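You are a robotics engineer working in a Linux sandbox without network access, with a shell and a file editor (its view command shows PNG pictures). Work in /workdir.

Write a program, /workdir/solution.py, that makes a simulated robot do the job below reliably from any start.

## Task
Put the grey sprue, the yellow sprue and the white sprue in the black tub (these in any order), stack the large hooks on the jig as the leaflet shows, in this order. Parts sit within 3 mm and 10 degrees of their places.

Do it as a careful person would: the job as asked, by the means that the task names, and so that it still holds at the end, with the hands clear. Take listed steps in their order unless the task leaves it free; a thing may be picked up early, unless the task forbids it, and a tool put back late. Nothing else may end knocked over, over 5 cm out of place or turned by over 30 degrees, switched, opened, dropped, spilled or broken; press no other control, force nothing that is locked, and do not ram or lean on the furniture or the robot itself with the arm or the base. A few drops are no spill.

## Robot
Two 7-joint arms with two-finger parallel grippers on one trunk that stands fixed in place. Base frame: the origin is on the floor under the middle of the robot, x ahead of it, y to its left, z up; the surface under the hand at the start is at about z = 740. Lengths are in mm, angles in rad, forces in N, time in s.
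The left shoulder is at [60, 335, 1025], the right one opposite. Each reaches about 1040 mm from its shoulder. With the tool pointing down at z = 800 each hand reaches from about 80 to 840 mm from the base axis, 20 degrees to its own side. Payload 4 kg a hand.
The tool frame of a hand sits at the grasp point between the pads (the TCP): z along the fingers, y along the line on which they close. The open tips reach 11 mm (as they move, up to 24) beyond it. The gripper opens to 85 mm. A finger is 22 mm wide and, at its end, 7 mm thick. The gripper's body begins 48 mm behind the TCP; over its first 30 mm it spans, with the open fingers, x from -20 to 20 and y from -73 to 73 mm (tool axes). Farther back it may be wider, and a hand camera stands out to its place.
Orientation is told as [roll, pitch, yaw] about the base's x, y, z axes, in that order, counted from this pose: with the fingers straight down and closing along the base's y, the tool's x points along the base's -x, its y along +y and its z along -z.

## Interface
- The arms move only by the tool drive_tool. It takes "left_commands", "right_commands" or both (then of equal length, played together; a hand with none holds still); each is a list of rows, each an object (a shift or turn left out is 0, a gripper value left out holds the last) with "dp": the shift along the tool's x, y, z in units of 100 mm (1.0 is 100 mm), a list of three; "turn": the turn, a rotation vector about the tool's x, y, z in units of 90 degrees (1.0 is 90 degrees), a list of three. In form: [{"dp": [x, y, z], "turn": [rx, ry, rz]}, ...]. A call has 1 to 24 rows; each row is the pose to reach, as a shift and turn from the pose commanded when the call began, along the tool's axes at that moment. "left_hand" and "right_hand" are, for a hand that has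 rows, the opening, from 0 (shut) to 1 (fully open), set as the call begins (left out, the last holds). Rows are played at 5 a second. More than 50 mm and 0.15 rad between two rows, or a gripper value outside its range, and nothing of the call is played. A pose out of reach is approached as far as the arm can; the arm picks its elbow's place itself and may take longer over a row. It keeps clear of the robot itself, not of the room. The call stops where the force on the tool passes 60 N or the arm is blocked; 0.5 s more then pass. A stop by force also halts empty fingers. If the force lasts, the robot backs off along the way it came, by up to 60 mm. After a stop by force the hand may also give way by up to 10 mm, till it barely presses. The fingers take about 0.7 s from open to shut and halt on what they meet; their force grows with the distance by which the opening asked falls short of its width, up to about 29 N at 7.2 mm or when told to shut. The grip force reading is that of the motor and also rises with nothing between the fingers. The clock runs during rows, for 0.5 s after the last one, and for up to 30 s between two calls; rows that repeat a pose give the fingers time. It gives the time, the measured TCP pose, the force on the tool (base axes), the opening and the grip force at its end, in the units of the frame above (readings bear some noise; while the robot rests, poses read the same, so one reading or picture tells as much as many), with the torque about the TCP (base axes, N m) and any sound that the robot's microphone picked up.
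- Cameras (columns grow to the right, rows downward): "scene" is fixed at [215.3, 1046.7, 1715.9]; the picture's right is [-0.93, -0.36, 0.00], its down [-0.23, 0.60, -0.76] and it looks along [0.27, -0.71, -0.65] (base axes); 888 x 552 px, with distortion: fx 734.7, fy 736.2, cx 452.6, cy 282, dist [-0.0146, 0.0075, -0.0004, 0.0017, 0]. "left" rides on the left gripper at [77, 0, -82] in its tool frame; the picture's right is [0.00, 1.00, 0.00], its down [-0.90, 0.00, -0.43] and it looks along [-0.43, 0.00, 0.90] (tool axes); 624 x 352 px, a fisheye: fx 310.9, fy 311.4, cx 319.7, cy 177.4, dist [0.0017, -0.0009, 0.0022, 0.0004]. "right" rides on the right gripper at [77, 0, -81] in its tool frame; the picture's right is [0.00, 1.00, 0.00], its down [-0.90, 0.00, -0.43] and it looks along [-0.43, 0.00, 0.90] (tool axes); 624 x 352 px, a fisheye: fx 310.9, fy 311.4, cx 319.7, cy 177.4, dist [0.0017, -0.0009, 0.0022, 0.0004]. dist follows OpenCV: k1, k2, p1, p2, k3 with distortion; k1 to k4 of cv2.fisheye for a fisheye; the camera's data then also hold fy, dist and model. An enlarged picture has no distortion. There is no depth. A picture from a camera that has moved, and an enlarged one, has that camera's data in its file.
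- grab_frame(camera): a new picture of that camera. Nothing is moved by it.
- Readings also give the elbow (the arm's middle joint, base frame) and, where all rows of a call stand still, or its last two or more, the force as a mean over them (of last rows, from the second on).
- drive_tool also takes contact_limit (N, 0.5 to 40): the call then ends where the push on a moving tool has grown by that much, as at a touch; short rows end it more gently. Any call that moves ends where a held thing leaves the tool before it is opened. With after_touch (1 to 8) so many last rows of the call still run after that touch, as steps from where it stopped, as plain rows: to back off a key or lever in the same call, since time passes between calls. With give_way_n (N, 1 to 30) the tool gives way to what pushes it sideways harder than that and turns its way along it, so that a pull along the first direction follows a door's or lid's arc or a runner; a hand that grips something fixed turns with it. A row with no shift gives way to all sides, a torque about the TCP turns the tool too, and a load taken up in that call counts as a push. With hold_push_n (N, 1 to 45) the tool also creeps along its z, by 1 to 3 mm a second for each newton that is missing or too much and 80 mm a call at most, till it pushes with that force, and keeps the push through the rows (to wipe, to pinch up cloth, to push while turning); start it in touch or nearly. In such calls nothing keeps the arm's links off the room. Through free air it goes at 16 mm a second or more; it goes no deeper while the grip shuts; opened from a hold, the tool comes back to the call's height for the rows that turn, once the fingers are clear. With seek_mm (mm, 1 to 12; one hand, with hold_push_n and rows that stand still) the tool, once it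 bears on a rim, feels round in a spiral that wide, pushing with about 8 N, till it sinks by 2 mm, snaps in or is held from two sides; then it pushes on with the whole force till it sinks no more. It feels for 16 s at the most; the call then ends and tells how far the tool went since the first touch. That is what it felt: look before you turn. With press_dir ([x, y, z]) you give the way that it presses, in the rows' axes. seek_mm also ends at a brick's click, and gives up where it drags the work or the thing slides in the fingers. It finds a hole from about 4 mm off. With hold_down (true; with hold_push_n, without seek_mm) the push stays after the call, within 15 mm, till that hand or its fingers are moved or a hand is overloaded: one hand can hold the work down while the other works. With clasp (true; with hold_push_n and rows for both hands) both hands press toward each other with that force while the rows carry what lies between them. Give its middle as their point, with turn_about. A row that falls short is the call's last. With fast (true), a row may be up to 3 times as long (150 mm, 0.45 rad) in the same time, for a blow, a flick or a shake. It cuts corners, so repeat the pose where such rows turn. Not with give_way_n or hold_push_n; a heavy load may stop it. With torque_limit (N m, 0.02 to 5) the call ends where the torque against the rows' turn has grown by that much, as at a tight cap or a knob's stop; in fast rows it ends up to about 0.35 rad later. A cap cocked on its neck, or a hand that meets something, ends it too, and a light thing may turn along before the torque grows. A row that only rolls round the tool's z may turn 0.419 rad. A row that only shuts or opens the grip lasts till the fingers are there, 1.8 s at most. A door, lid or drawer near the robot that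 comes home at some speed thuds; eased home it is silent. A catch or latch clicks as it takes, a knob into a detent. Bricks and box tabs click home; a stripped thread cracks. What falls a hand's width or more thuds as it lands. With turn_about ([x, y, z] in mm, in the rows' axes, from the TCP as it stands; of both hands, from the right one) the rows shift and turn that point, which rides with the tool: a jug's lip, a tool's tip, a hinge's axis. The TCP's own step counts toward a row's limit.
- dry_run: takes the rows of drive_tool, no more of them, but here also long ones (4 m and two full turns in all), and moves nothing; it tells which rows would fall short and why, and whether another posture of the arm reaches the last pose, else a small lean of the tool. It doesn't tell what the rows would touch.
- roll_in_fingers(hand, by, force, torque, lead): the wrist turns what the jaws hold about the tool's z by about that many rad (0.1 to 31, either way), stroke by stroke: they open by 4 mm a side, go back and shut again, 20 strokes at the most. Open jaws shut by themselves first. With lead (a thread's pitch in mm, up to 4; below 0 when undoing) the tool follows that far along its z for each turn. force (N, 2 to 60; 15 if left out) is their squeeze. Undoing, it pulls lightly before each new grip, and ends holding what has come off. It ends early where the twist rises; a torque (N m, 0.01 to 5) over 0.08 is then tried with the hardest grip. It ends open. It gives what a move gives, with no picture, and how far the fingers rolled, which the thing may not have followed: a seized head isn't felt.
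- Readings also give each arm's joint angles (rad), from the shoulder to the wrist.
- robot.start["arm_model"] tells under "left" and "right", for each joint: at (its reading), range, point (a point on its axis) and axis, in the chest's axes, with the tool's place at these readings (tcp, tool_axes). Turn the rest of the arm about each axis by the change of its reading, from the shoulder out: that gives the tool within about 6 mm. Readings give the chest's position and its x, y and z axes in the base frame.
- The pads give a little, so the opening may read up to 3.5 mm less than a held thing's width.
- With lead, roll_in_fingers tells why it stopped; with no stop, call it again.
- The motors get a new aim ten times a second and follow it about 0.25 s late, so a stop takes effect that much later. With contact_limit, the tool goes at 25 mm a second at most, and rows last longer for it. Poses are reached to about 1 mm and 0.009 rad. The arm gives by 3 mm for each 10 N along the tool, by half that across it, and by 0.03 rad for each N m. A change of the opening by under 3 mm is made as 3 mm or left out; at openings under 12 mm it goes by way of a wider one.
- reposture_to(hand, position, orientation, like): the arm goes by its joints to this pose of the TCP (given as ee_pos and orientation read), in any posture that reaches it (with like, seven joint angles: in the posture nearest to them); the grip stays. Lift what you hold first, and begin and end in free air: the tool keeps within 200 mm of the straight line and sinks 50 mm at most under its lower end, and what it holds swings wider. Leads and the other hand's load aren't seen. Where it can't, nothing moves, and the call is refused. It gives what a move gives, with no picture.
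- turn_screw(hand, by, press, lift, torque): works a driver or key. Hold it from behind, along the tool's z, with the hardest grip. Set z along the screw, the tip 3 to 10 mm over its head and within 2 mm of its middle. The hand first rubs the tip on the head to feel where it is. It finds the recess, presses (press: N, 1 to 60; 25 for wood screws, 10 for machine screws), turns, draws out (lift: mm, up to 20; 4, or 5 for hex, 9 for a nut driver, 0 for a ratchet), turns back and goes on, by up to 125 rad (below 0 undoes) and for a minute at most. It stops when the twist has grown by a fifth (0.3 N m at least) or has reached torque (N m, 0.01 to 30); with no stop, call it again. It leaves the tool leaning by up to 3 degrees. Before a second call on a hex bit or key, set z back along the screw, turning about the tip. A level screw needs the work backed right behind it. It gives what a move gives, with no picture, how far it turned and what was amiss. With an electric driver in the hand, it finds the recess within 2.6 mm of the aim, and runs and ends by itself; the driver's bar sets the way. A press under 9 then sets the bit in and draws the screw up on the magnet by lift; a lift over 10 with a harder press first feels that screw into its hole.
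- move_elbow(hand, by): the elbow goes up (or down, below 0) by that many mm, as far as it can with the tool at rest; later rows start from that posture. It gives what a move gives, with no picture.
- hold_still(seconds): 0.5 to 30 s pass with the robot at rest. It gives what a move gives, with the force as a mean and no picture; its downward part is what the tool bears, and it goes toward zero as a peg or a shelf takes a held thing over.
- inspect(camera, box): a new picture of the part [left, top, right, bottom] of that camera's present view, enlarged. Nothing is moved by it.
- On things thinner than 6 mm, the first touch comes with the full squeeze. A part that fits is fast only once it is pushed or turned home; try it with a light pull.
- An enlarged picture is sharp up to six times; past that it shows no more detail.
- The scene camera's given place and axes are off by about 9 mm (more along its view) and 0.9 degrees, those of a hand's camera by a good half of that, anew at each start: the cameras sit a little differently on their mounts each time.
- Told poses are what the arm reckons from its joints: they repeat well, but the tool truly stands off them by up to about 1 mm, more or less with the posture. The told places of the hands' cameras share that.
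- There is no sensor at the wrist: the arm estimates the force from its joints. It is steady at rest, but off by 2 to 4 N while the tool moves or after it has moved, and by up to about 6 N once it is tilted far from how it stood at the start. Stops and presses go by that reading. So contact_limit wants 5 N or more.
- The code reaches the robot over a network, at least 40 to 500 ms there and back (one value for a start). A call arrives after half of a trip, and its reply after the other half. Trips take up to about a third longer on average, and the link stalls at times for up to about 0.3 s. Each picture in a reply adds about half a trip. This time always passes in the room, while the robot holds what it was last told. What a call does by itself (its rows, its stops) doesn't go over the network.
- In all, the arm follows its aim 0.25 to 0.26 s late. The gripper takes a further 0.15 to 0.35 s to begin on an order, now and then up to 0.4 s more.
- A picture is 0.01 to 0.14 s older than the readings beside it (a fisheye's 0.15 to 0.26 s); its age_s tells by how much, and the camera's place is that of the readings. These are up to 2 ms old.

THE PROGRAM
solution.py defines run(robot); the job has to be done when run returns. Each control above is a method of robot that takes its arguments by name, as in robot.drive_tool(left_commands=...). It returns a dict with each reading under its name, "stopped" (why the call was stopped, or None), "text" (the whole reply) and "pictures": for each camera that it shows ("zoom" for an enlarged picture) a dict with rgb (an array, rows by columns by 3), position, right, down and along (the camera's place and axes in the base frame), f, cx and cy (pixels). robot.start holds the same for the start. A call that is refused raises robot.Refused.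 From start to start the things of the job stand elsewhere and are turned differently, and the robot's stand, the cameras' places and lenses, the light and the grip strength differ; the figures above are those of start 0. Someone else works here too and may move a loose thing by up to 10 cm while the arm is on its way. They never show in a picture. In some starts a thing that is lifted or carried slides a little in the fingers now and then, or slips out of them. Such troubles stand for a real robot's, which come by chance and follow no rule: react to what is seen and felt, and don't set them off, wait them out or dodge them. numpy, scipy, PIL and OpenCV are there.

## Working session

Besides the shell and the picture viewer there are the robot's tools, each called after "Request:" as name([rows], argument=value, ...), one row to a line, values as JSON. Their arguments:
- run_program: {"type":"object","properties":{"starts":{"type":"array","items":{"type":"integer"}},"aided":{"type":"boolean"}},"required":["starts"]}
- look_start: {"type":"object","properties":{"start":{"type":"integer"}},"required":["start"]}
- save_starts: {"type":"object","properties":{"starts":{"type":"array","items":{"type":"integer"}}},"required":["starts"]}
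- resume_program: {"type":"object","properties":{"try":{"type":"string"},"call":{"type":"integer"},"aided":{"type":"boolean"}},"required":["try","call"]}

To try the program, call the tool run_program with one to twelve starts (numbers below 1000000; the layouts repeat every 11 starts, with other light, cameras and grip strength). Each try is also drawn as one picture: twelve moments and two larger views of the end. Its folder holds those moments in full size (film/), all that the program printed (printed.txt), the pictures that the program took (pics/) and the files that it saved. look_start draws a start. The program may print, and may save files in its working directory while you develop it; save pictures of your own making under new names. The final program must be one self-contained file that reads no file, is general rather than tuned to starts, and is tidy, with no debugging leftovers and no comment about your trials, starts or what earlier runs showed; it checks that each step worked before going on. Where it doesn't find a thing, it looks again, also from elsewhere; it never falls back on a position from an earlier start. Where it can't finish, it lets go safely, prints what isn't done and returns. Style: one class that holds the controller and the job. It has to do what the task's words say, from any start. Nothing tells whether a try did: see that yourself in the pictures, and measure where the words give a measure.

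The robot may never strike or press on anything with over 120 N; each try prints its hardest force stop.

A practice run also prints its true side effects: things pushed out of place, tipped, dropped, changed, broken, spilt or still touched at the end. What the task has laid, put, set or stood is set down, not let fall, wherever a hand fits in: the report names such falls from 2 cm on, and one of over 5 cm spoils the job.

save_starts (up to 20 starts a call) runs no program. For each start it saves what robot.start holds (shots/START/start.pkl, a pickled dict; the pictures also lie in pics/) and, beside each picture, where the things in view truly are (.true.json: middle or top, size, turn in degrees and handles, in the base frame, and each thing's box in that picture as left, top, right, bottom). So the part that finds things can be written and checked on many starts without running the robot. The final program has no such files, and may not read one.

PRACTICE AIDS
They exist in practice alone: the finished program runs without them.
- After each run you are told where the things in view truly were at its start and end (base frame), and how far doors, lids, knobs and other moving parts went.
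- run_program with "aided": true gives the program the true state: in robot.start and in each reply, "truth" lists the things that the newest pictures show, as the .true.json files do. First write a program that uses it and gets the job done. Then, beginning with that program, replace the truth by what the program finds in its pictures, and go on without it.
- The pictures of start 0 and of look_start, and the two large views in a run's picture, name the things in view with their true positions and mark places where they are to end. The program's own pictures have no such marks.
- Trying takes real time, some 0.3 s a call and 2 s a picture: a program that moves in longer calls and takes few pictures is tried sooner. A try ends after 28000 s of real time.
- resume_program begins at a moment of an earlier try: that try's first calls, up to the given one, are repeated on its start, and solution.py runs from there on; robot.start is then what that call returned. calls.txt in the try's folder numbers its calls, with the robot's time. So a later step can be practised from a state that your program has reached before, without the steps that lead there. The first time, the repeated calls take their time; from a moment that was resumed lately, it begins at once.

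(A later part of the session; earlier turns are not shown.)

```bash
cd /workdir && cat src/f_job.py; cat dev/build.sh; ls dev; cat dev/dbg.py; cat dev/x2.py
```

```text
    # ------------------------------------------------------------------ picking up and setting down

    def holding(self, hand):
        return self.opening(hand) > 1.5

    def lower(self, hand, tool, opening=None):
        """Come straight down to a pose, feeling for the last part. Tells by how much it stopped short."""
        height = max(self.aim[hand][2, 3] - tool[2, 3], 0.0)
        if self.drive(hand, [shifted(tool, z=height), shifted(tool, z=min(height, 30.0))], opening):
            self.drive(hand, [tool], careful=True)
        return self.tool(hand)[2, 3] - tool[2, 3]

    def rise(self, hand):
        return self.drive(hand, [self.above(self.aim[hand])])

    def pick(self, move):
        """Take hold of a part and lift it. True if it is in the hand."""
        hand, grip, hook = move.hand, move.grip, move.part.kind == "hook"
        tool = move.start @ grip.tool
        if difference(self.aim[hand], tool)[1] > 0.2 or apart(self.aim[hand], tool) > 30:
            self.travel(hand, tool, grip.opening)
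        swing = (tip_reach(grip.width) - tip_reach(grip.opening)) * -tool[2, 2]
        short = self.lower(hand, shifted(tool, z=-(swing + 3) * grip.shallow), grip.opening)
        if self.readings["stopped"]:        # the tips touch; they swing lower still as they shut
            self.drive(hand, [shifted(self.aim[hand], z=swing - 0.4)])
        short = self.tool(hand)[2, 3] - tool[2, 3]
        if short < (2.0 if grip.shallow else 3.5):
            width = self.grip(hand, 0)
            self.load = Record(part=move.part, hand=hand, grip=grip,
                               in_hand=np.linalg.inv(self.tool(hand)) @ move.start)
            self.note("picked", hand, "short", round(short, 2), "width", width, "of", grip.width, "err", (self.tool(hand) - tool)[:3, 3].round(2))
            if abs(width - grip.width) < 3 if hook else self.holding(hand):
                self.things[move.part.kind] = [p for p in self.things[move.part.kind] if p is not move.part]
                self.rise(hand)
                return self.holding(hand)
            self.release(hand)
        self.note("PICK FAILED", round(short, 1))
        self.failures.append((hand, tool))
        self.rise(hand)
        return False

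    def release(self, hand):
        self.grip(hand, max(self.load.grip.opening, self.opening(hand) + 10))
        self.load = None
        self.rise(hand)

    def carry(self, hand, frame):
        """Bring the load over a place. True if it is still in the hand there."""
        self.travel(hand, frame @ np.linalg.inv(self.load.in_hand))
        return self.holding(hand)

    def set_down(self, hand, frame):
        """Lower the load until it stands, and let go. True if it stayed in the hand that long."""
        short = self.lower(hand, shifted(frame @ np.linalg.inv(self.load.in_hand), z=0.3))
        self.note("set down short", round(short, 2))
        held = self.holding(hand)
        self.release(hand)
        return held

    def leave(self, hand, frame):
        """Leave the load at a free place, to be taken up again."""
        part = self.load.part
        self.note("LEAVE", part.kind, frame[:3, 3].round(), np.degrees(np.arccos(frame[2, 2])).round())
        if self.carry(hand, frame) and self.set_down(hand, frame) and tilt_of(frame) < 0.1:
            part.frame = frame
            self.things[part.kind].insert(0, part)
        else:
            self.search(hand)

    def set_aside(self, hand):
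        """Put down a load that cannot go to its goal as it is held."""
        grip = Record(**{**vars(self.load.grip), "tool": np.linalg.inv(self.load.in_hand)})
        obstacles = self.obstacles()
        for height in (0, 4, 12):
            for rests in self.resting_poses(self.load.part):
                rest, _ = self.easiest(hand, grip, [shifted(r, z=height) for r in rests], obstacles)
                if rest is not None:
                    return self.leave(hand, rest)
        self.leave(hand, self.load.part.frame)

    def search(self, hand):
        """Look for a part that is not where it should be, round the place where the hand is."""
        self.note("SEARCH")
        if self.load:
            self.release(hand)
        here = self.tool(hand)
        views = self.look_round(hand, here[:3, 3])
        if not self.jig_known:
            if apart(here, self.things["tub"][0].frame) < 160:
                self.inspect_tub(hand)
        elif apart(here, self.things["jig"][0].frame) < 160:
            self.inspect_jig(hand)
        self.gather_fallen(views, here[:2, 3] + np.array([[-160], [160]]))

    # ------------------------------------------------------------------ sprues

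    def move_sprue(self):
        """Take one sprue to the tub, or nearer to it."""
        sprue = min(self.things["sprue"], key=lambda part: apart(part.frame, self.things["tub"][0].frame))
        move = self.plan_sprue(sprue)
        hand = move.hand if move.cost < np.inf else self.nearer_hand(sprue)
        middle = into_base(sprue.frame, (0, 0, SPRUE.height / 2))
        around = self.body("sprue", sprue.frame, 15)
        views = self.from_two_sides(hand, middle, 170, (120, 220), (0, -15, -30), around)
        for _ in range(2):
            seen = self.measure_sprue(views, sprue.frame) if len(views) > 1 else None
            if seen is None:
                return self.search(hand)
            sprue.frame, sprue.upright = seen.frame, seen.upright
            move = self.plan_sprue(sprue)
            if move.cost == np.inf:
                raise RuntimeError("a sprue cannot be gripped where it lies")
            hand = move.hand
            self.note("sprue", seen.frame[:3, 3].round(1), seen.upright, move.hand, move.final, round(move.cost, 1))
            if len(views) == 2:
                self.travel(hand, move.start @ move.grip.tool, move.grip.opening + 20)
                views.append(self.look(hand, around))
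        if not self.pick(move):
            self.search(hand)
        elif move.final:
            self.put_in_tub(hand)
        else:
            self.leave(hand, move.goal)

    def nearer_hand(self, part):
        return min(SIDE, key=lambda hand: np.linalg.norm(self.arms[hand].shoulder - part.frame[:3, 3]))

    def put_in_tub(self, hand):
        for _ in range(3):
            goal, _ = self.easiest(hand, self.load.grip, self.tub_places(), self.obstacles())
            if goal is None:
                break
            if not self.carry(hand, goal):
                return self.search(hand)
            tub = self.things["tub"][0]
            seen = self.fit([self.look(hand, self.body("tub", tub.frame, 15))], "tub", tub.frame, 8.0, spread=5.0)
            self.note("tub", seen.shown.round(2), seen.match.round(2), (seen.frame - tub.frame)[:3, 3].round(1))
            if seen.match > 0.6 and apart(seen.frame, tub.frame) < 6:
                self.set_down(hand, goal)
                return self.inspect_tub(hand)
            self.note("TUB LOST")
            self.look_round(hand, tub.frame[:3, 3])
        self.set_aside(hand)

    # ------------------------------------------------------------------ hooks

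    def choose_hook(self):
        """The next move: hooks that lie loose on the jig are cleared first, else the easiest is taken."""
        blocking = [hook for hook in self.things["hook"] if self.on_jig(hook)]
        hooks = blocking or self.things["hook"]
        for relay in (False, True):
            move = min((self.plan_hook(hook, relay) for hook in hooks), key=lambda move: move.cost)
            if move.cost < (np.inf if relay else RELAY_COST + 1):
                return move
        raise RuntimeError("a hook cannot be gripped where it lies")

    def move_hook(self):
        """Take one hook to the jig, or nearer to it."""
        move = self.choose_hook()
        hand, hook = move.hand, move.part
        self.travel(hand, move.start @ move.grip.tool, FULL_OPENING)
        view = self.without(self.look(hand, self.body("hook", hook.frame, 15)), self.stack_bodies())
        seen = self.fit([view], "hook", hook.frame, 4.0, lift=1.0, lean=0.03)
        self.note("hook", seen.frame[:3, 3].round(1), "moved", (seen.frame - hook.frame)[:3, 3].round(1), "tilt", np.degrees(np.arccos(seen.frame[2, 2])).round(1), seen.shown.round(2), seen.match.round(2))
        if seen.match < 0.7 or seen.shown < 0.25:
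            self.failures.append((hand, move.start @ move.grip.tool))
            return self.search(hand)
        hook.frame = seen.frame
        if tilt_of(seen.frame) < 0.04:
            hook.frame = level(*seen.frame[:3, 3], yaw_of(seen.frame))
            hook.frame[:3, 1:3] *= np.sign(seen.frame[2, 2])
        move = self.plan_hook(hook, relay=not move.final)
        if move.cost == np.inf:
            return
        self.note("plan", move.hand, move.final, move.grip.width, move.grip.lean, move.grip.shallow, round(move.cost, 1))
        if not self.pick(move):
            self.search(move.hand)
        elif move.final:
            self.put_on_jig(move.hand)
        else:
            self.leave(move.hand, move.goal)

    def sight_load(self, hand, view):
        """Measure how the hook sits in the fingers, in which it may have slid or swung."""
        tool = self.tool(hand)
        expected = tool @ self.load.in_hand
        best = self.fit([view], "hook", expected, 3.0, 1.0, 0.05)
        if best.match < 0.75:
            least = best.shown + 0.1
            for x, z, swing in itertools.product((0, -6, 6), (0, 4), (0, -0.3, 0.3, -0.6, 0.6)):
                rotation = turned(swing * tool[:3, 1]) @ expected[:3, :3]
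                guess = pose(expected[:3, 3] + tool[:3, :3] @ (x, 0, z), rotation)
                seen = self.fit([view], "hook", guess, 4.0, 4.0, 0.2)
                if seen.shown > max(least, best.shown) and seen.match > 0.75:
                    best = seen
        self.note("held" if difference(best.frame, expected)[0] < 2.5 and best.match > 0.7 else "SLID", best.shown.round(2), best.match.round(2), ((best.frame - expected)[:3, 3] @ tool[:3, :3]).round(1), np.degrees(turn_of(best.frame @ np.linalg.inv(expected)) @ tool[:3, :3]).round(1), self.opening(hand))
        if best.match > 0.6:
            self.load.in_hand = np.linalg.inv(tool) @ best.frame
        return best.match > 0.6

    def sight_jig(self, hand, view):
        """Measure the jig past the held hook. True if it stands about where it stood."""
        jig = self.things["jig"][0]
        view = self.without(view, [self.body("hook", self.tool(hand) @ self.load.in_hand, 1)])
        guess = level(*jig.frame[:2, 3], TABLE + PLATE[2] / 2, yaw_of(jig.frame))
        plate = self.fit([view], "jig", guess, 4.0, 0.7, spread=1.0)
        self.note("plate", plate.shown.round(2), plate.match.round(2), into_frame(jig.frame, plate.frame[:3, 3]).round(2), plate.frame[:3, 3].round(2), np.degrees(yaw_of(plate.frame)).round(2))
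        if plate.match < 0.7 or plate.shown < 0.2 or apart(plate.frame, jig.frame) > 4:
            return False
        jig.frame = plate.frame
        return True

    def thread(self, hand):
        """Lower the held hook over blade and pin. True if it gets down to the stack."""
        station, seat = self.next_seat()
        tool = seat @ np.linalg.inv(self.load.in_hand)
        entry = shifted(tool, z=BLADE.height + 2.5 - self.stacked[station] * HOOK_THICKNESS)
        over = shifted(entry, z=self.aim[hand][2, 3] - entry[2, 3])
        lowest = into_base(tool, self.load.grip.points)[:, 2].min()
        tool = shifted(tool, z=max(0.0, seat[2, 3] - HOOK_THICKNESS / 2 - lowest) + 1.0)
        if not self.drive(hand, [over, entry], careful=True):
            return False
        self.note("entry off", ((self.tool(hand) - entry)[:3, 3] @ seat[:3, :3]).round(2))
        if abs((self.tool(hand) - entry)[:3, 3] @ seat[:3, 1]) > 0.4:
            self.drive(hand, [entry], careful=True)
        if self.holding(hand):
            self.drive(hand, [tool], careful=True)
        self.note("threaded; off", ((self.tool(hand) - tool)[:3, 3] @ seat[:3, :3]).round(2), self.readings[hand + "_ft_force"])
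        return self.tool(hand)[2, 3] - tool[2, 3] < 4.0

    def put_on_jig(self, hand):
        for _ in range(4):
            if self.strain(hand, self.above(self.next_seat()[1] @ np.linalg.inv(self.load.in_hand))) == np.inf:
                break
            if not self.carry(hand, self.next_seat()[1]):
                return self.search(hand)
            jig = self.things["jig"][0]
            held = self.body("hook", self.tool(hand) @ self.load.in_hand, 8)
            view = self.look(hand, np.vstack([self.body("jig", jig.frame, 5), held]))
            if not self.sight_load(hand, view):
                break
            if not self.sight_jig(hand, view):
                self.note("JIG LOST")
                self.inspect_jig(hand)
            elif self.thread(hand):
                self.release(hand)
                return self.inspect_jig(hand)
            if not self.holding(hand):
                return self.search(hand)
        self.set_aside(hand)

    # ------------------------------------------------------------------ the job

    def clear_sprues(self):
        surveys = self.surveys
        for _ in range(20):
            if self.things["sprue"]:
                self.move_sprue()
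            elif self.in_tub >= SPRUE.count or self.surveys > surveys + 2:
                break
            else:
                self.note("SURVEY")
                self.survey()

    def stack_hooks(self):
        self.inspect_jig(self.nearer_hand(self.things["jig"][0]))
        surveys = self.surveys
        for _ in range(45):
            if min(self.stacked) >= STACK or self.surveys > surveys + 4:
                break
            if self.things["hook"]:
                self.move_hook()
            else:
                self.note("SURVEY")
                views = self.survey()
                self.inspect_jig(self.nearer_hand(self.things["jig"][0]))
                self.gather_fallen(views)

    def work(self):
        self.survey()
        self.clear_sprues()
        self.stack_hooks()
        for hand in SIDE:
            self.park(hand)
        self.note("END", self.in_tub, self.stacked)
#!/bin/bash
cd /workdir
cat src/[a-z]_*.py dev/dbg.py dev/$1.py > solution.py && python3 -c "import ast;ast.parse(open('solution.py').read())" && echo built
base.py
build.sh
data_sprue.py
dbg.py
e1.py
e2.py
e3.py
e4.py
e5.py
ed.py
k1.py
k2.py
m1.py
m2.py
m3.py
m4.py
m5.py
mont.py
off.py
t1.py
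t10.py
t11.py
t2.py
t3.py
t4.py
t5.py
t6.py
t7.py
t8.py
t9.py
vis.py
w1.py
w2.py
w3.py
x1.py
x2.py
x3.py
x5.py


# ---- development harness
import pickle, time, traceback, copy
np.set_printoptions(suppress=True, linewidth=200)
LOUD = []
class Spy:
    def __init__(s, robot):
        s.robot, s.start, s.Refused, s.n = robot, robot.start, robot.Refused, 0
        s.truth = robot.start.get("truth", []); s.time = 0
    def __getattr__(s, name):
        def call(**k):
            s.n += 1
            r = getattr(s.robot, name)(**k)
            s.truth = r.get("truth", s.truth); s.time = r.get("time_s", s.time)
            if r.get("stopped"): Dev.notes.append(f"[{s.n}] STOPPED " + r["stopped"][:150]); LOUD.append(f"[{s.n}] STOP " + r["stopped"][28:75])
            for line in r.get("text", "").splitlines():
                if "sound" in line.lower() or "heard" in line.lower() or "short" in line.lower(): Dev.notes.append(f"[{s.n}] text: " + line[:300]); LOUD.append(f"[{s.n}] " + line[:60])
            return r
        return call
class Dev(Job):
    log = []
    notes = []
    def note(self, *a):
        self.notes.append(f"[{self.robot.n} t{self.robot.time:.0f}] " + " ".join(map(str, a)))
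        if str(a[0]).isupper(): LOUD.append(self.notes[-1])
    def make_view(self, hand, picture, opening):
        v = Job.make_view(self, hand, picture, opening)
        import sys
        v.call = self.robot.n
        self.log.append(dict(call=self.robot.n, hand=hand, opening=opening, tag=next(n for n in (sys._getframe(k).f_code.co_name for k in range(2, 7)) if n[0] != "<" and n not in ("make_view", "look")), truth=self.robot.truth,
                             tool=self.tool(hand), mount=self.mount_error.get(hand), stacked=list(self.stacked), things=copy.deepcopy(self.things), in_tub=self.in_tub,
                             in_hand=self.load and self.load.in_hand.copy(), leaflet=self.leaflet))
        return v
    def dump(self):
        open('notes.txt', 'w').write('\n'.join(self.notes) + '\n'); print('; '.join(LOUD)[:900])
        pickle.dump(dict(log=self.log, mount=self.mount_error, start={k: v for k, v in self.robot.start.items() if k != "text"}), open("log.pkl", "wb"))
def run(robot):
    job = Dev(Spy(robot))
    try:
        t = time.process_time()
        main(job)
        print("cpu", round(time.process_time() - t), "calls", job.robot.n, "time", job.robot.time)
    except Exception:
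        print(traceback.format_exc())
    finally:
        job.dump()

def main(job):
    job.work()
```

```bash
cd /workdir && grep -n "def standing_out" -A95 /tmp/src_v2/c_vision.py | cut -d- -f2- | head -150; grep -n "SPRUE" /tmp/src_v2/a_head.py; cat dev/ed.py; cat dev/off.py; cat dev/w3.py; ls runs | tail -50
```

```text
329:    def standing_out(rgb, per_mm):
        """How much each pixel differs from its surroundings; shade counts little, colour much."""
        size = int(np.clip(13 * per_mm, 3, 90)) * 2 + 1
        around = cv2.medianBlur(np.uint8(np.clip(rgb, 0, 255)), size).astype(np.float32)
        red, green, blue = cv2.split(np.log((rgb + 15) / (around + 15)))
        light = (red + green + blue) / 3
        return np.sqrt(((red - green) / 0.11) ** 2 + ((green - blue) / 0.2) ** 2
                       + (light / np.where(light > 0, 0.2, 0.45)) ** 2)

    def bare_table(self, view):
        return self.without(view, [self.body(kind, part.frame, 4) for kind in SHAPES for part in self.things[kind]])

    def find_sprues(self, view, area=WORK_AREA):
        """Small, thin things that lie on the table."""
        rgb, seen, grid = self.plan_view(self.bare_table(view), TABLE + 3, 1.0, area)
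        if seen.sum() < 100:
            return []
        table = self.table_colour(rgb, seen)
        contrast = self.standing_out(np.where(seen[..., None], rgb, table).astype(np.float32), 1.0)
        on_table = (rgb[..., 0] > 1.15 * rgb[..., 1]) & (rgb[..., 1] < 1.4 * rgb[..., 2])
        marks = np.uint8((contrast > 1) & seen)
        labels, _ = ndimage.label(cv2.dilate(marks, disc(3)))
        found = []
        for index, box in enumerate(ndimage.find_objects(labels)):
            wider = tuple(slice(max(s.start - 4, 0), s.stop + 4) for s in box)
            cells = (labels[wider] == index + 1) & (marks[wider] > 0)
            if not 70 < cells.sum() < 900:
                continue
            places = grid[wider][cells][:, :2]
            _, radius = cv2.minEnclosingCircle(np.float32(places))
            breadth = min(cv2.minAreaRect(np.float32(places))[1])
            strength = np.minimum(contrast[wider][cells], 3).sum()
            alone = seen[wider].mean() > 0.9 and on_table[wider][seen[wider] & ~cells].mean() > 0.9
            if 14 < radius < 42 and breadth > 10 and strength > 150 and alone:
                found.append(Record(kind="sprue", frame=level(*places.mean(0), TABLE), upright=True,
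                                    shown=seen[wider].mean(),
                                    sharpness=view.f / np.linalg.norm(self.camera(view)[:3, 3] - grid[wider][0, 0])))
        return found

    def measure_sprue(self, views, near):
        """A sprue's place, from the body that all the views agree on.

        If it stands upright, that is under its stalk; else under its middle, with y along its length.
        """
        axes = [np.arange(c - 30, c + 30.1) for c in near[:2, 3]] + [near[2, 3] + np.arange(1.0, 28.0, 2.0)]
        grid = np.stack(np.meshgrid(*axes, indexing="ij"), -1)
        thickness = np.full(grid.shape[:-1], np.inf)
        for view in views:
            per_mm = view.f / np.linalg.norm(self.camera(view)[:3, 3] - near[:3, 3])
            marks = np.uint8(self.standing_out(view.rgb, per_mm) > 1)
            marks = cv2.morphologyEx(marks, cv2.MORPH_CLOSE, disc(0.6 * per_mm)) & self.bare_table(view).free
            depth = cv2.distanceTransform(marks, cv2.DIST_L2, 3) / per_mm
            thickness = np.minimum(thickness, self.sample(view, depth, grid))
        columns = thickness[..., 2:10].mean(2) * (np.linalg.norm(grid[..., 0, :2] - near[:2, 3], axis=-1) < 20)
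        best = np.unravel_index(np.argmax(columns), columns.shape)
        body = grid[thickness > 0.5][:, :2]
        self.note("stalk score", columns[best].round(2), len(body))
        if columns[best] > 1.7:
            return Record(kind="sprue", frame=level(*grid[best][0, :2], near[2, 3]), upright=True)
        if len(body) < 40:
            return None
        across = np.linalg.eigh(np.cov(body.T))[1][:, 0]
        return Record(kind="sprue", frame=level(*body.mean(0), near[2, 3], np.arctan2(across[1], across[0])),
                      upright=False)

    def count_sprues(self, view, tub):
        """How many sprues lie in the tub, by the length of all that is thin and stands out on its floor."""
        rgb, seen, grid = self.plan_view(view, TUB_FLOOR + 2, 0.5, tub[:2, 3] + np.array([[-95], [95]]))
        floor = seen & (np.abs(into_frame(tub, grid)[..., :2]) < np.array(TUB[:2]) / 2 - 10).all(-1)
        if floor.sum() < 1000:
            return self.in_tub
        rgb = np.where(floor[..., None], rgb, np.median(rgb[floor], axis=0)).astype(np.float32)
        marks = cv2.morphologyEx(np.uint8(self.standing_out(rgb, 2.0) > 1), cv2.MORPH_CLOSE, disc(2))
        outlines = cv2.findContours(marks, cv2.RETR_LIST, cv2.CHAIN_APPROX_SIMPLE)[0]
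        lengths = [cv2.arcLength(outline, True) / 4 for outline in outlines]
        self.note("tub lengths", np.round([x for x in lengths if x > 8]))
        return int(round(sum(length for length in lengths if length > 8) / SPRUE.length))
64:SPRUE = Record(count=3, radius=29.0, height=22.0, length=85.0, runner=3.0, stalk=5.0)
270:    width, opening, lowest = (SPRUE.stalk, 28.0, SPRUE.runner + 2) if upright else (44.0, 64.0, 1.5)
import re
def sub(f,a,b):
    f='/workdir/src/'+f; s=open(f).read(); assert s.count(a)==1,(f,a,s.count(a)); open(f,'w').write(s.replace(a,b))
def func(f,name,new):
    """replace a def (with decorators kept) up to the next def/blank-blank at same indent"""
    f='/workdir/src/'+f; L=open(f).read().split('\n')
    i=[k for k,l in enumerate(L) if re.match(r'\s*def '+name+r'\(',l)]; assert len(i)==1,(name,i); i=i[0]
    ind=len(L[i])-len(L[i].lstrip()); k=i+1
    while k<len(L) and (not L[k].strip() or len(L[k])-len(L[k].lstrip())>ind): k+=1
    while not L[k-1].strip(): k-=1
    if not new.strip():
        while L[i-1].strip().startswith('@'): i-=1
        while not L[i-1].strip(): i-=1
        L[i:k]=[]
    else: L[i:k]=new.strip('\n').split('\n')
    open(f,'w').write('\n'.join(L))
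import pickle, sys, types, time, json, numpy as np, cv2, glob
sys.path.insert(0,'/workdir/dev')
from mont import mont
np.set_printoptions(suppress=True, linewidth=200)
def load():
    src="".join(open(f).read() for f in sorted(glob.glob('/workdir/src/[a-z]_*.py')))
    m=types.ModuleType('sol'); exec(compile(src,'sol','exec'),m.__dict__); m.Job.note=lambda s,*a: None; return m
def job(m, s):
    r=types.SimpleNamespace(start=pickle.load(open(f'/workdir/shots/{s%11}/start.pkl','rb')))
    return m.Job(r)
def truth(s):
    L,T=pickle.load(open(f'/workdir/runs/007_start{s%11+11}/log.pkl','rb')); o=[]
    for t in T:
        if t not in o: o.append(t)
    return o
def run_of(m, folder):
    D=pickle.load(open(folder+'/log.pkl','rb'))
    j=m.Job(types.SimpleNamespace(start=D['start'])); j.mount_error=D['mount']
    files=sorted(glob.glob(folder+'/pics/*_zoom.png'))
    assert len(files)==len(D['log']),(len(files),len(D['log']))
    for l,f in zip(D['log'],files): l['file']=f
    return j,D['log']
def view(j,l):
    p=json.load(open(l['file'][:-3]+'json')); p['rgb']=cv2.imread(l['file'])[...,::-1]
    v=j.make_view(l['hand'],p,l['opening']); v.call=l['call']; return v
def survey_runs(): return ['/workdir/runs/008_start0']+[f'/workdir/runs/009_start{s}' for s in range(1,11)]
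def bgr(v): return np.ascontiguousarray(np.clip(v.rgb[...,::-1],0,255).astype(np.uint8))
def crop(j,v,p,half=45,size=200):
    c=j.project(v,np.array(p,float)); d=np.linalg.norm(j.camera(v)[:3,3]-p); h=max(8,int(half*v.f/d))
    im=cv2.getRectSubPix(bgr(v),(2*h,2*h),(float(c[0]),float(c[1]))); return cv2.resize(im,(size,size),interpolation=cv2.INTER_CUBIC)
from off import *
m=load(); notes=[]; m.Job.note=lambda s,*a: notes.append(a)
def err(F,T):
    c=m.into_base(F,(0,-3,6)); t=min(T,key=lambda t:np.linalg.norm(c-t['centre']))
    return t,np.linalg.norm(c-t['centre']),np.degrees(np.arccos(F[2,2]))-t['tilt']
def fixjig(j,T):
    t=[t for t in T if t['name']=='counting jig'][0]; j.things['jig'][0].frame=m.level(*j.things['jig'][0].frame[:3,3],np.radians(t['yaw']))
kind=sys.argv[1]
if kind=='survey':
    for r in sys.argv[2:]:
        j,L=run_of(m,'/workdir/runs/'+r); s=int(r.split('start')[1]); O=[k for k,l in enumerate(L) if l['tag']=='overview']
        for idx in ([O[:8]]+([O[-8:]] if len(O)>10 else [])):
            l=L[min(idx[-1]+1,len(L)-1)]; j.things=l['things']; j.leaflet=l['leaflet']; j.things['sprue']=[]
            T={t['name']:t for k in idx for t in L[k]['truth']}; fixjig(j,T.values()); T=[t for t in T.values() if 'sprue' in t['name']]
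            vs=[view(j,L[k]) for k in idx]; t0=time.time(); o=[]
            for x in (370,550,730,910):
                for y in range(-540,721,180):
                    while True:
                        p=j.find_sprue(vs,np.array([x,y]),92)
                        if not p: break
                        j.things['sprue'].append(p); t,d,a=err(p.frame,T); o.append(f"{t['name'][:2]}{t['tilt']} d{d:.0f} a{a:.0f} s{p.support:.2f} m{p.match:.2f}")
            print(r[-2:],' | '.join(o),round(time.time()-t0),flush=True)
else:
    sets=pickle.load(open('/tmp/sprue_sets.pkl','rb')); C={}; G=[];bad=[];t0=time.time();n=0
    for s in sets:
        if s['kind']!=kind: continue
        if s['run'] not in C: C[s['run']]=run_of(m,s['run'])
        j,L=C[s['run']]; l=L[s['idx'][0]]; j.things=l['things']; j.leaflet=l['leaflet']; j.things['sprue']=[]
        fixjig(j,truth(int(s['run'].split('start')[1]))); vs=[view(j,L[k]) for k in s['idx']]; left=list(s['truth']); allT=[t for t in L[s['idx'][1 if kind!='tub' else 0]]['truth'] if 'sprue' in t['name']]
        if kind=='wide' and '017' not in s['run']: continue
        for k in range(4):
            p=j.find_sprue(vs,s['at'],dict(close=45,wide=110,tub=65)[kind]); n+=1
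            if not p: break
            j.things['sprue'].append(p); t,d,a=err(p.frame,allT)
            if d<8: G.append((p.support,p.match,d,abs(a))); left=[x for x in left if x['name']!=t['name']]
            else: bad.append(f"F{s['run'][-2:]}:{l['call']} d{d:.0f} s{p.support:.2f} m{p.match:.2f}")
        if left: bad.append(f"M{s['run'][-2:]}:{l['call']}{left[0]['name'][:2]}")
    G=np.array(G); print(kind,len(G),'support',np.sort(G[:,0])[:3].round(2),'match',np.sort(G[:,1])[:3].round(2),'d',np.sort(G[:,2])[-4:].round(1),'a',np.sort(G[:,3])[-4:].round(),bad,round((time.time()-t0)/n,1))
002_start4
003_start4
004_start4
005_start4
006_start4
007_start11
007_start12
007_start13
007_start14
007_start15
007_start16
007_start17
007_start18
007_start19
007_start20
007_start21
008_start0
009_start1
009_start10
009_start2
009_start3
009_start4
009_start5
009_start6
009_start7
009_start8
009_start9
010_start0
011_start0
011_start3
011_start8
012_start0
013_start3
014_start22
014_start23
014_start24
014_start25
014_start26
014_start27
015_start25
016_start25
017_start28
017_start29
017_start30
017_start31
017_start32
017_start34
```

View /workdir/start0/pics/000_scene.png

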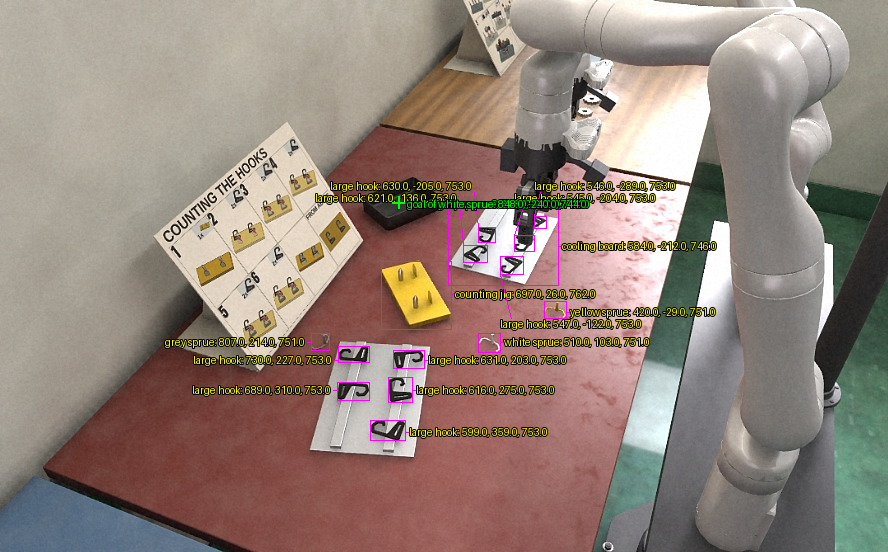

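```bash
cd /workdir && ls runs/014_start23 runs/014_start23/film | head -40; cat runs/014_start23/notes.txt | head -60; cat runs/014_start23/printed.txt
```

```text
runs/014_start23:
calls.txt
film
film.png
log.pkl
notes.txt
pics
printed.txt
solution.py

runs/014_start23/film:
00_0s.png
01_26s.png
02_58s.png
03_92s.png
04_121s.png
05_156s.png
06_212s.png
07_276s.png
08_351s.png
09_447s.png
10_595s.png
11_728s.png
[10 t19] stock {'jig': 1, 'tub': 0, 'board': 2, 'hook': 10, 'sprue': 0}
[20 t39] calibrated right [-2.22  0.63  1.83  0.1  -0.42 -0.43] 5 11 0.31 [753.9 753.8 753.9] 0.21
[32 t61] calibrated left [ 2.17  1.72  2.6  -0.06 -0.19  1.36] 5 16 0.48 [753.4 753.5 753.4 753.7] 0.64
[41 t80] stock {'jig': 1, 'tub': 1, 'board': 2, 'hook': 10, 'sprue': 3}
[45 t96] stalk score 2.38 703
[45 t96] sprue [543.9 -11.2 740. ] True right True 0.4
[47 t102] stalk score 2.39 548
[47 t102] sprue [543.9 -11.2 740. ] True right True 0.4
[50 t108] picked right short 0.44 width 5.2 of 5.0 err [-0.35 -0.4   0.64]
[53 t112] tub 0.66 0.93 [-0.7 -0.5  1.7]
[55 t116] set down short -0.1
[59 t121] stock {'jig': 1, 'tub': 1, 'board': 2, 'hook': 10, 'sprue': 2}
[59 t121] tub lengths [10. 77.]
[59 t121] in tub 1
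[63 t129] stalk score 2.5 757
[63 t129] sprue [410.2 105.3 740. ] True right True 0.8
[66 t135] stalk score 2.49 558
[66 t135] sprue [410.2 105.3 740. ] True right True 0.8
[69 t142] picked right short -0.29 width 5.2 of 5.0 err [-0.07 -0.39 -0.19]
[72 t147] tub 0.56 0.82 [-0.9  0.3  0.8]
[74 t150] set down short -0.1
[78 t156] stock {'jig': 1, 'tub': 1, 'board': 2, 'hook': 10, 'sprue': 1}
[78 t156] tub lengths [11. 46. 77.]
[78 t156] in tub 2
[83 t166] stalk score 2.74 823
[83 t166] sprue [714.  361.7 740. ] True left True 4.8
[85 t172] stalk score 2.31 490
[85 t172] sprue [714.  360.7 740. ] True left True 4.8
[88 t178] picked left short 0.1 width 4.8 of 5.0 err [-0.08  0.38  0.3 ]
[91 t183] tub 0.66 0.99 [ 1.2 -0.1  0.8]
[93 t187] set down short 1.4
[97 t192] stock {'jig': 1, 'tub': 1, 'board': 2, 'hook': 10, 'sprue': 0}
[97 t192] tub lengths [ 15.   9.  25. 153.]
[97 t192] in tub 2
[97 t192] SURVEY
[117 t233] stock {'jig': 1, 'tub': 1, 'board': 2, 'hook': 10, 'sprue': 0}
[117 t233] SURVEY
[135 t276] stock {'jig': 1, 'tub': 1, 'board': 2, 'hook': 10, 'sprue': 0}
[135 t276] SURVEY
[153 t320] stock {'jig': 1, 'tub': 1, 'board': 2, 'hook': 10, 'sprue': 0}
[158 t340] stack 0 [0.13 0.   0.   0.   0.03 0.02]
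[158 t340] stack 1 [0.13 0.   0.06 0.   0.   0.  ]
[158 t340] stock {'jig': 1, 'tub': 1, 'board': 2, 'hook': 10, 'sprue': 0}
[161 t349] hook [600.2 179.7 753.4] moved [ 0.9 -0.1 -0.3] tilt 0.3 0.96 0.96
[161 t349] plan left True 53.3 -12 False 0.8
[164 t355] picked left short -0.12 width 53.2 of 53.3 err [0.17 0.52 0.08]
[167 t361] held 0.77 0.91 [ 1.1 -0.3  0.8] [-0.3  0.2  0.5] 53.2
[167 t361] plate 0.48 1.0 [-0.07 -0.67 -1.04] [674.35   6.06 747.17] 123.74
[168 t364] entry off [-0.25 -0.27 -0.48]
[169 t365] threaded; off [ 0.41 -0.35 -0.43] [0.6, 2.5, 3.0]
[176 t380] stack 0 [0.13 0.38 0.31 0.2  0.16 0.16]
[176 t380] stack 1 [0.13 0.06 0.07 0.03 0.   0.  ]
[176 t380] stock {'jig': 1, 'tub': 1, 'board': 2, 'hook': 9, 'sprue': 0}
[178 t386] hook [498.5 183.2 753.4] moved [ 1.4 -1.4  0. ] tilt 0.5 0.92 0.92
[178 t386] plan left True 53.3 0 False 0.0
[181 t392] picked left short 0.01 width 53.2 of 53.3 err [-0.03 -0.28  0.21]
[184 t395] held 0.75 0.91 [ 0.  -0.1  0.6] [-0.1 -0.  -0.2] 53.2
[184 t395] plate 0.41 1.0 [ 0.    0.51 -0.5 ] [673.33   5.64 747.75] 123.72
[185 t397] entry off [-0.42 -0.2  -0.36]
[186 t399] threaded; off [-0.58  0.27  0.28] [1.4, -0.1, 2.5]
cpu 72 calls 342 time 727.5
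[97 t192] SURVEY; [117 t233] SURVEY; [135 t276] SURVEY; [342 t728] END 2 [5, 5]
```

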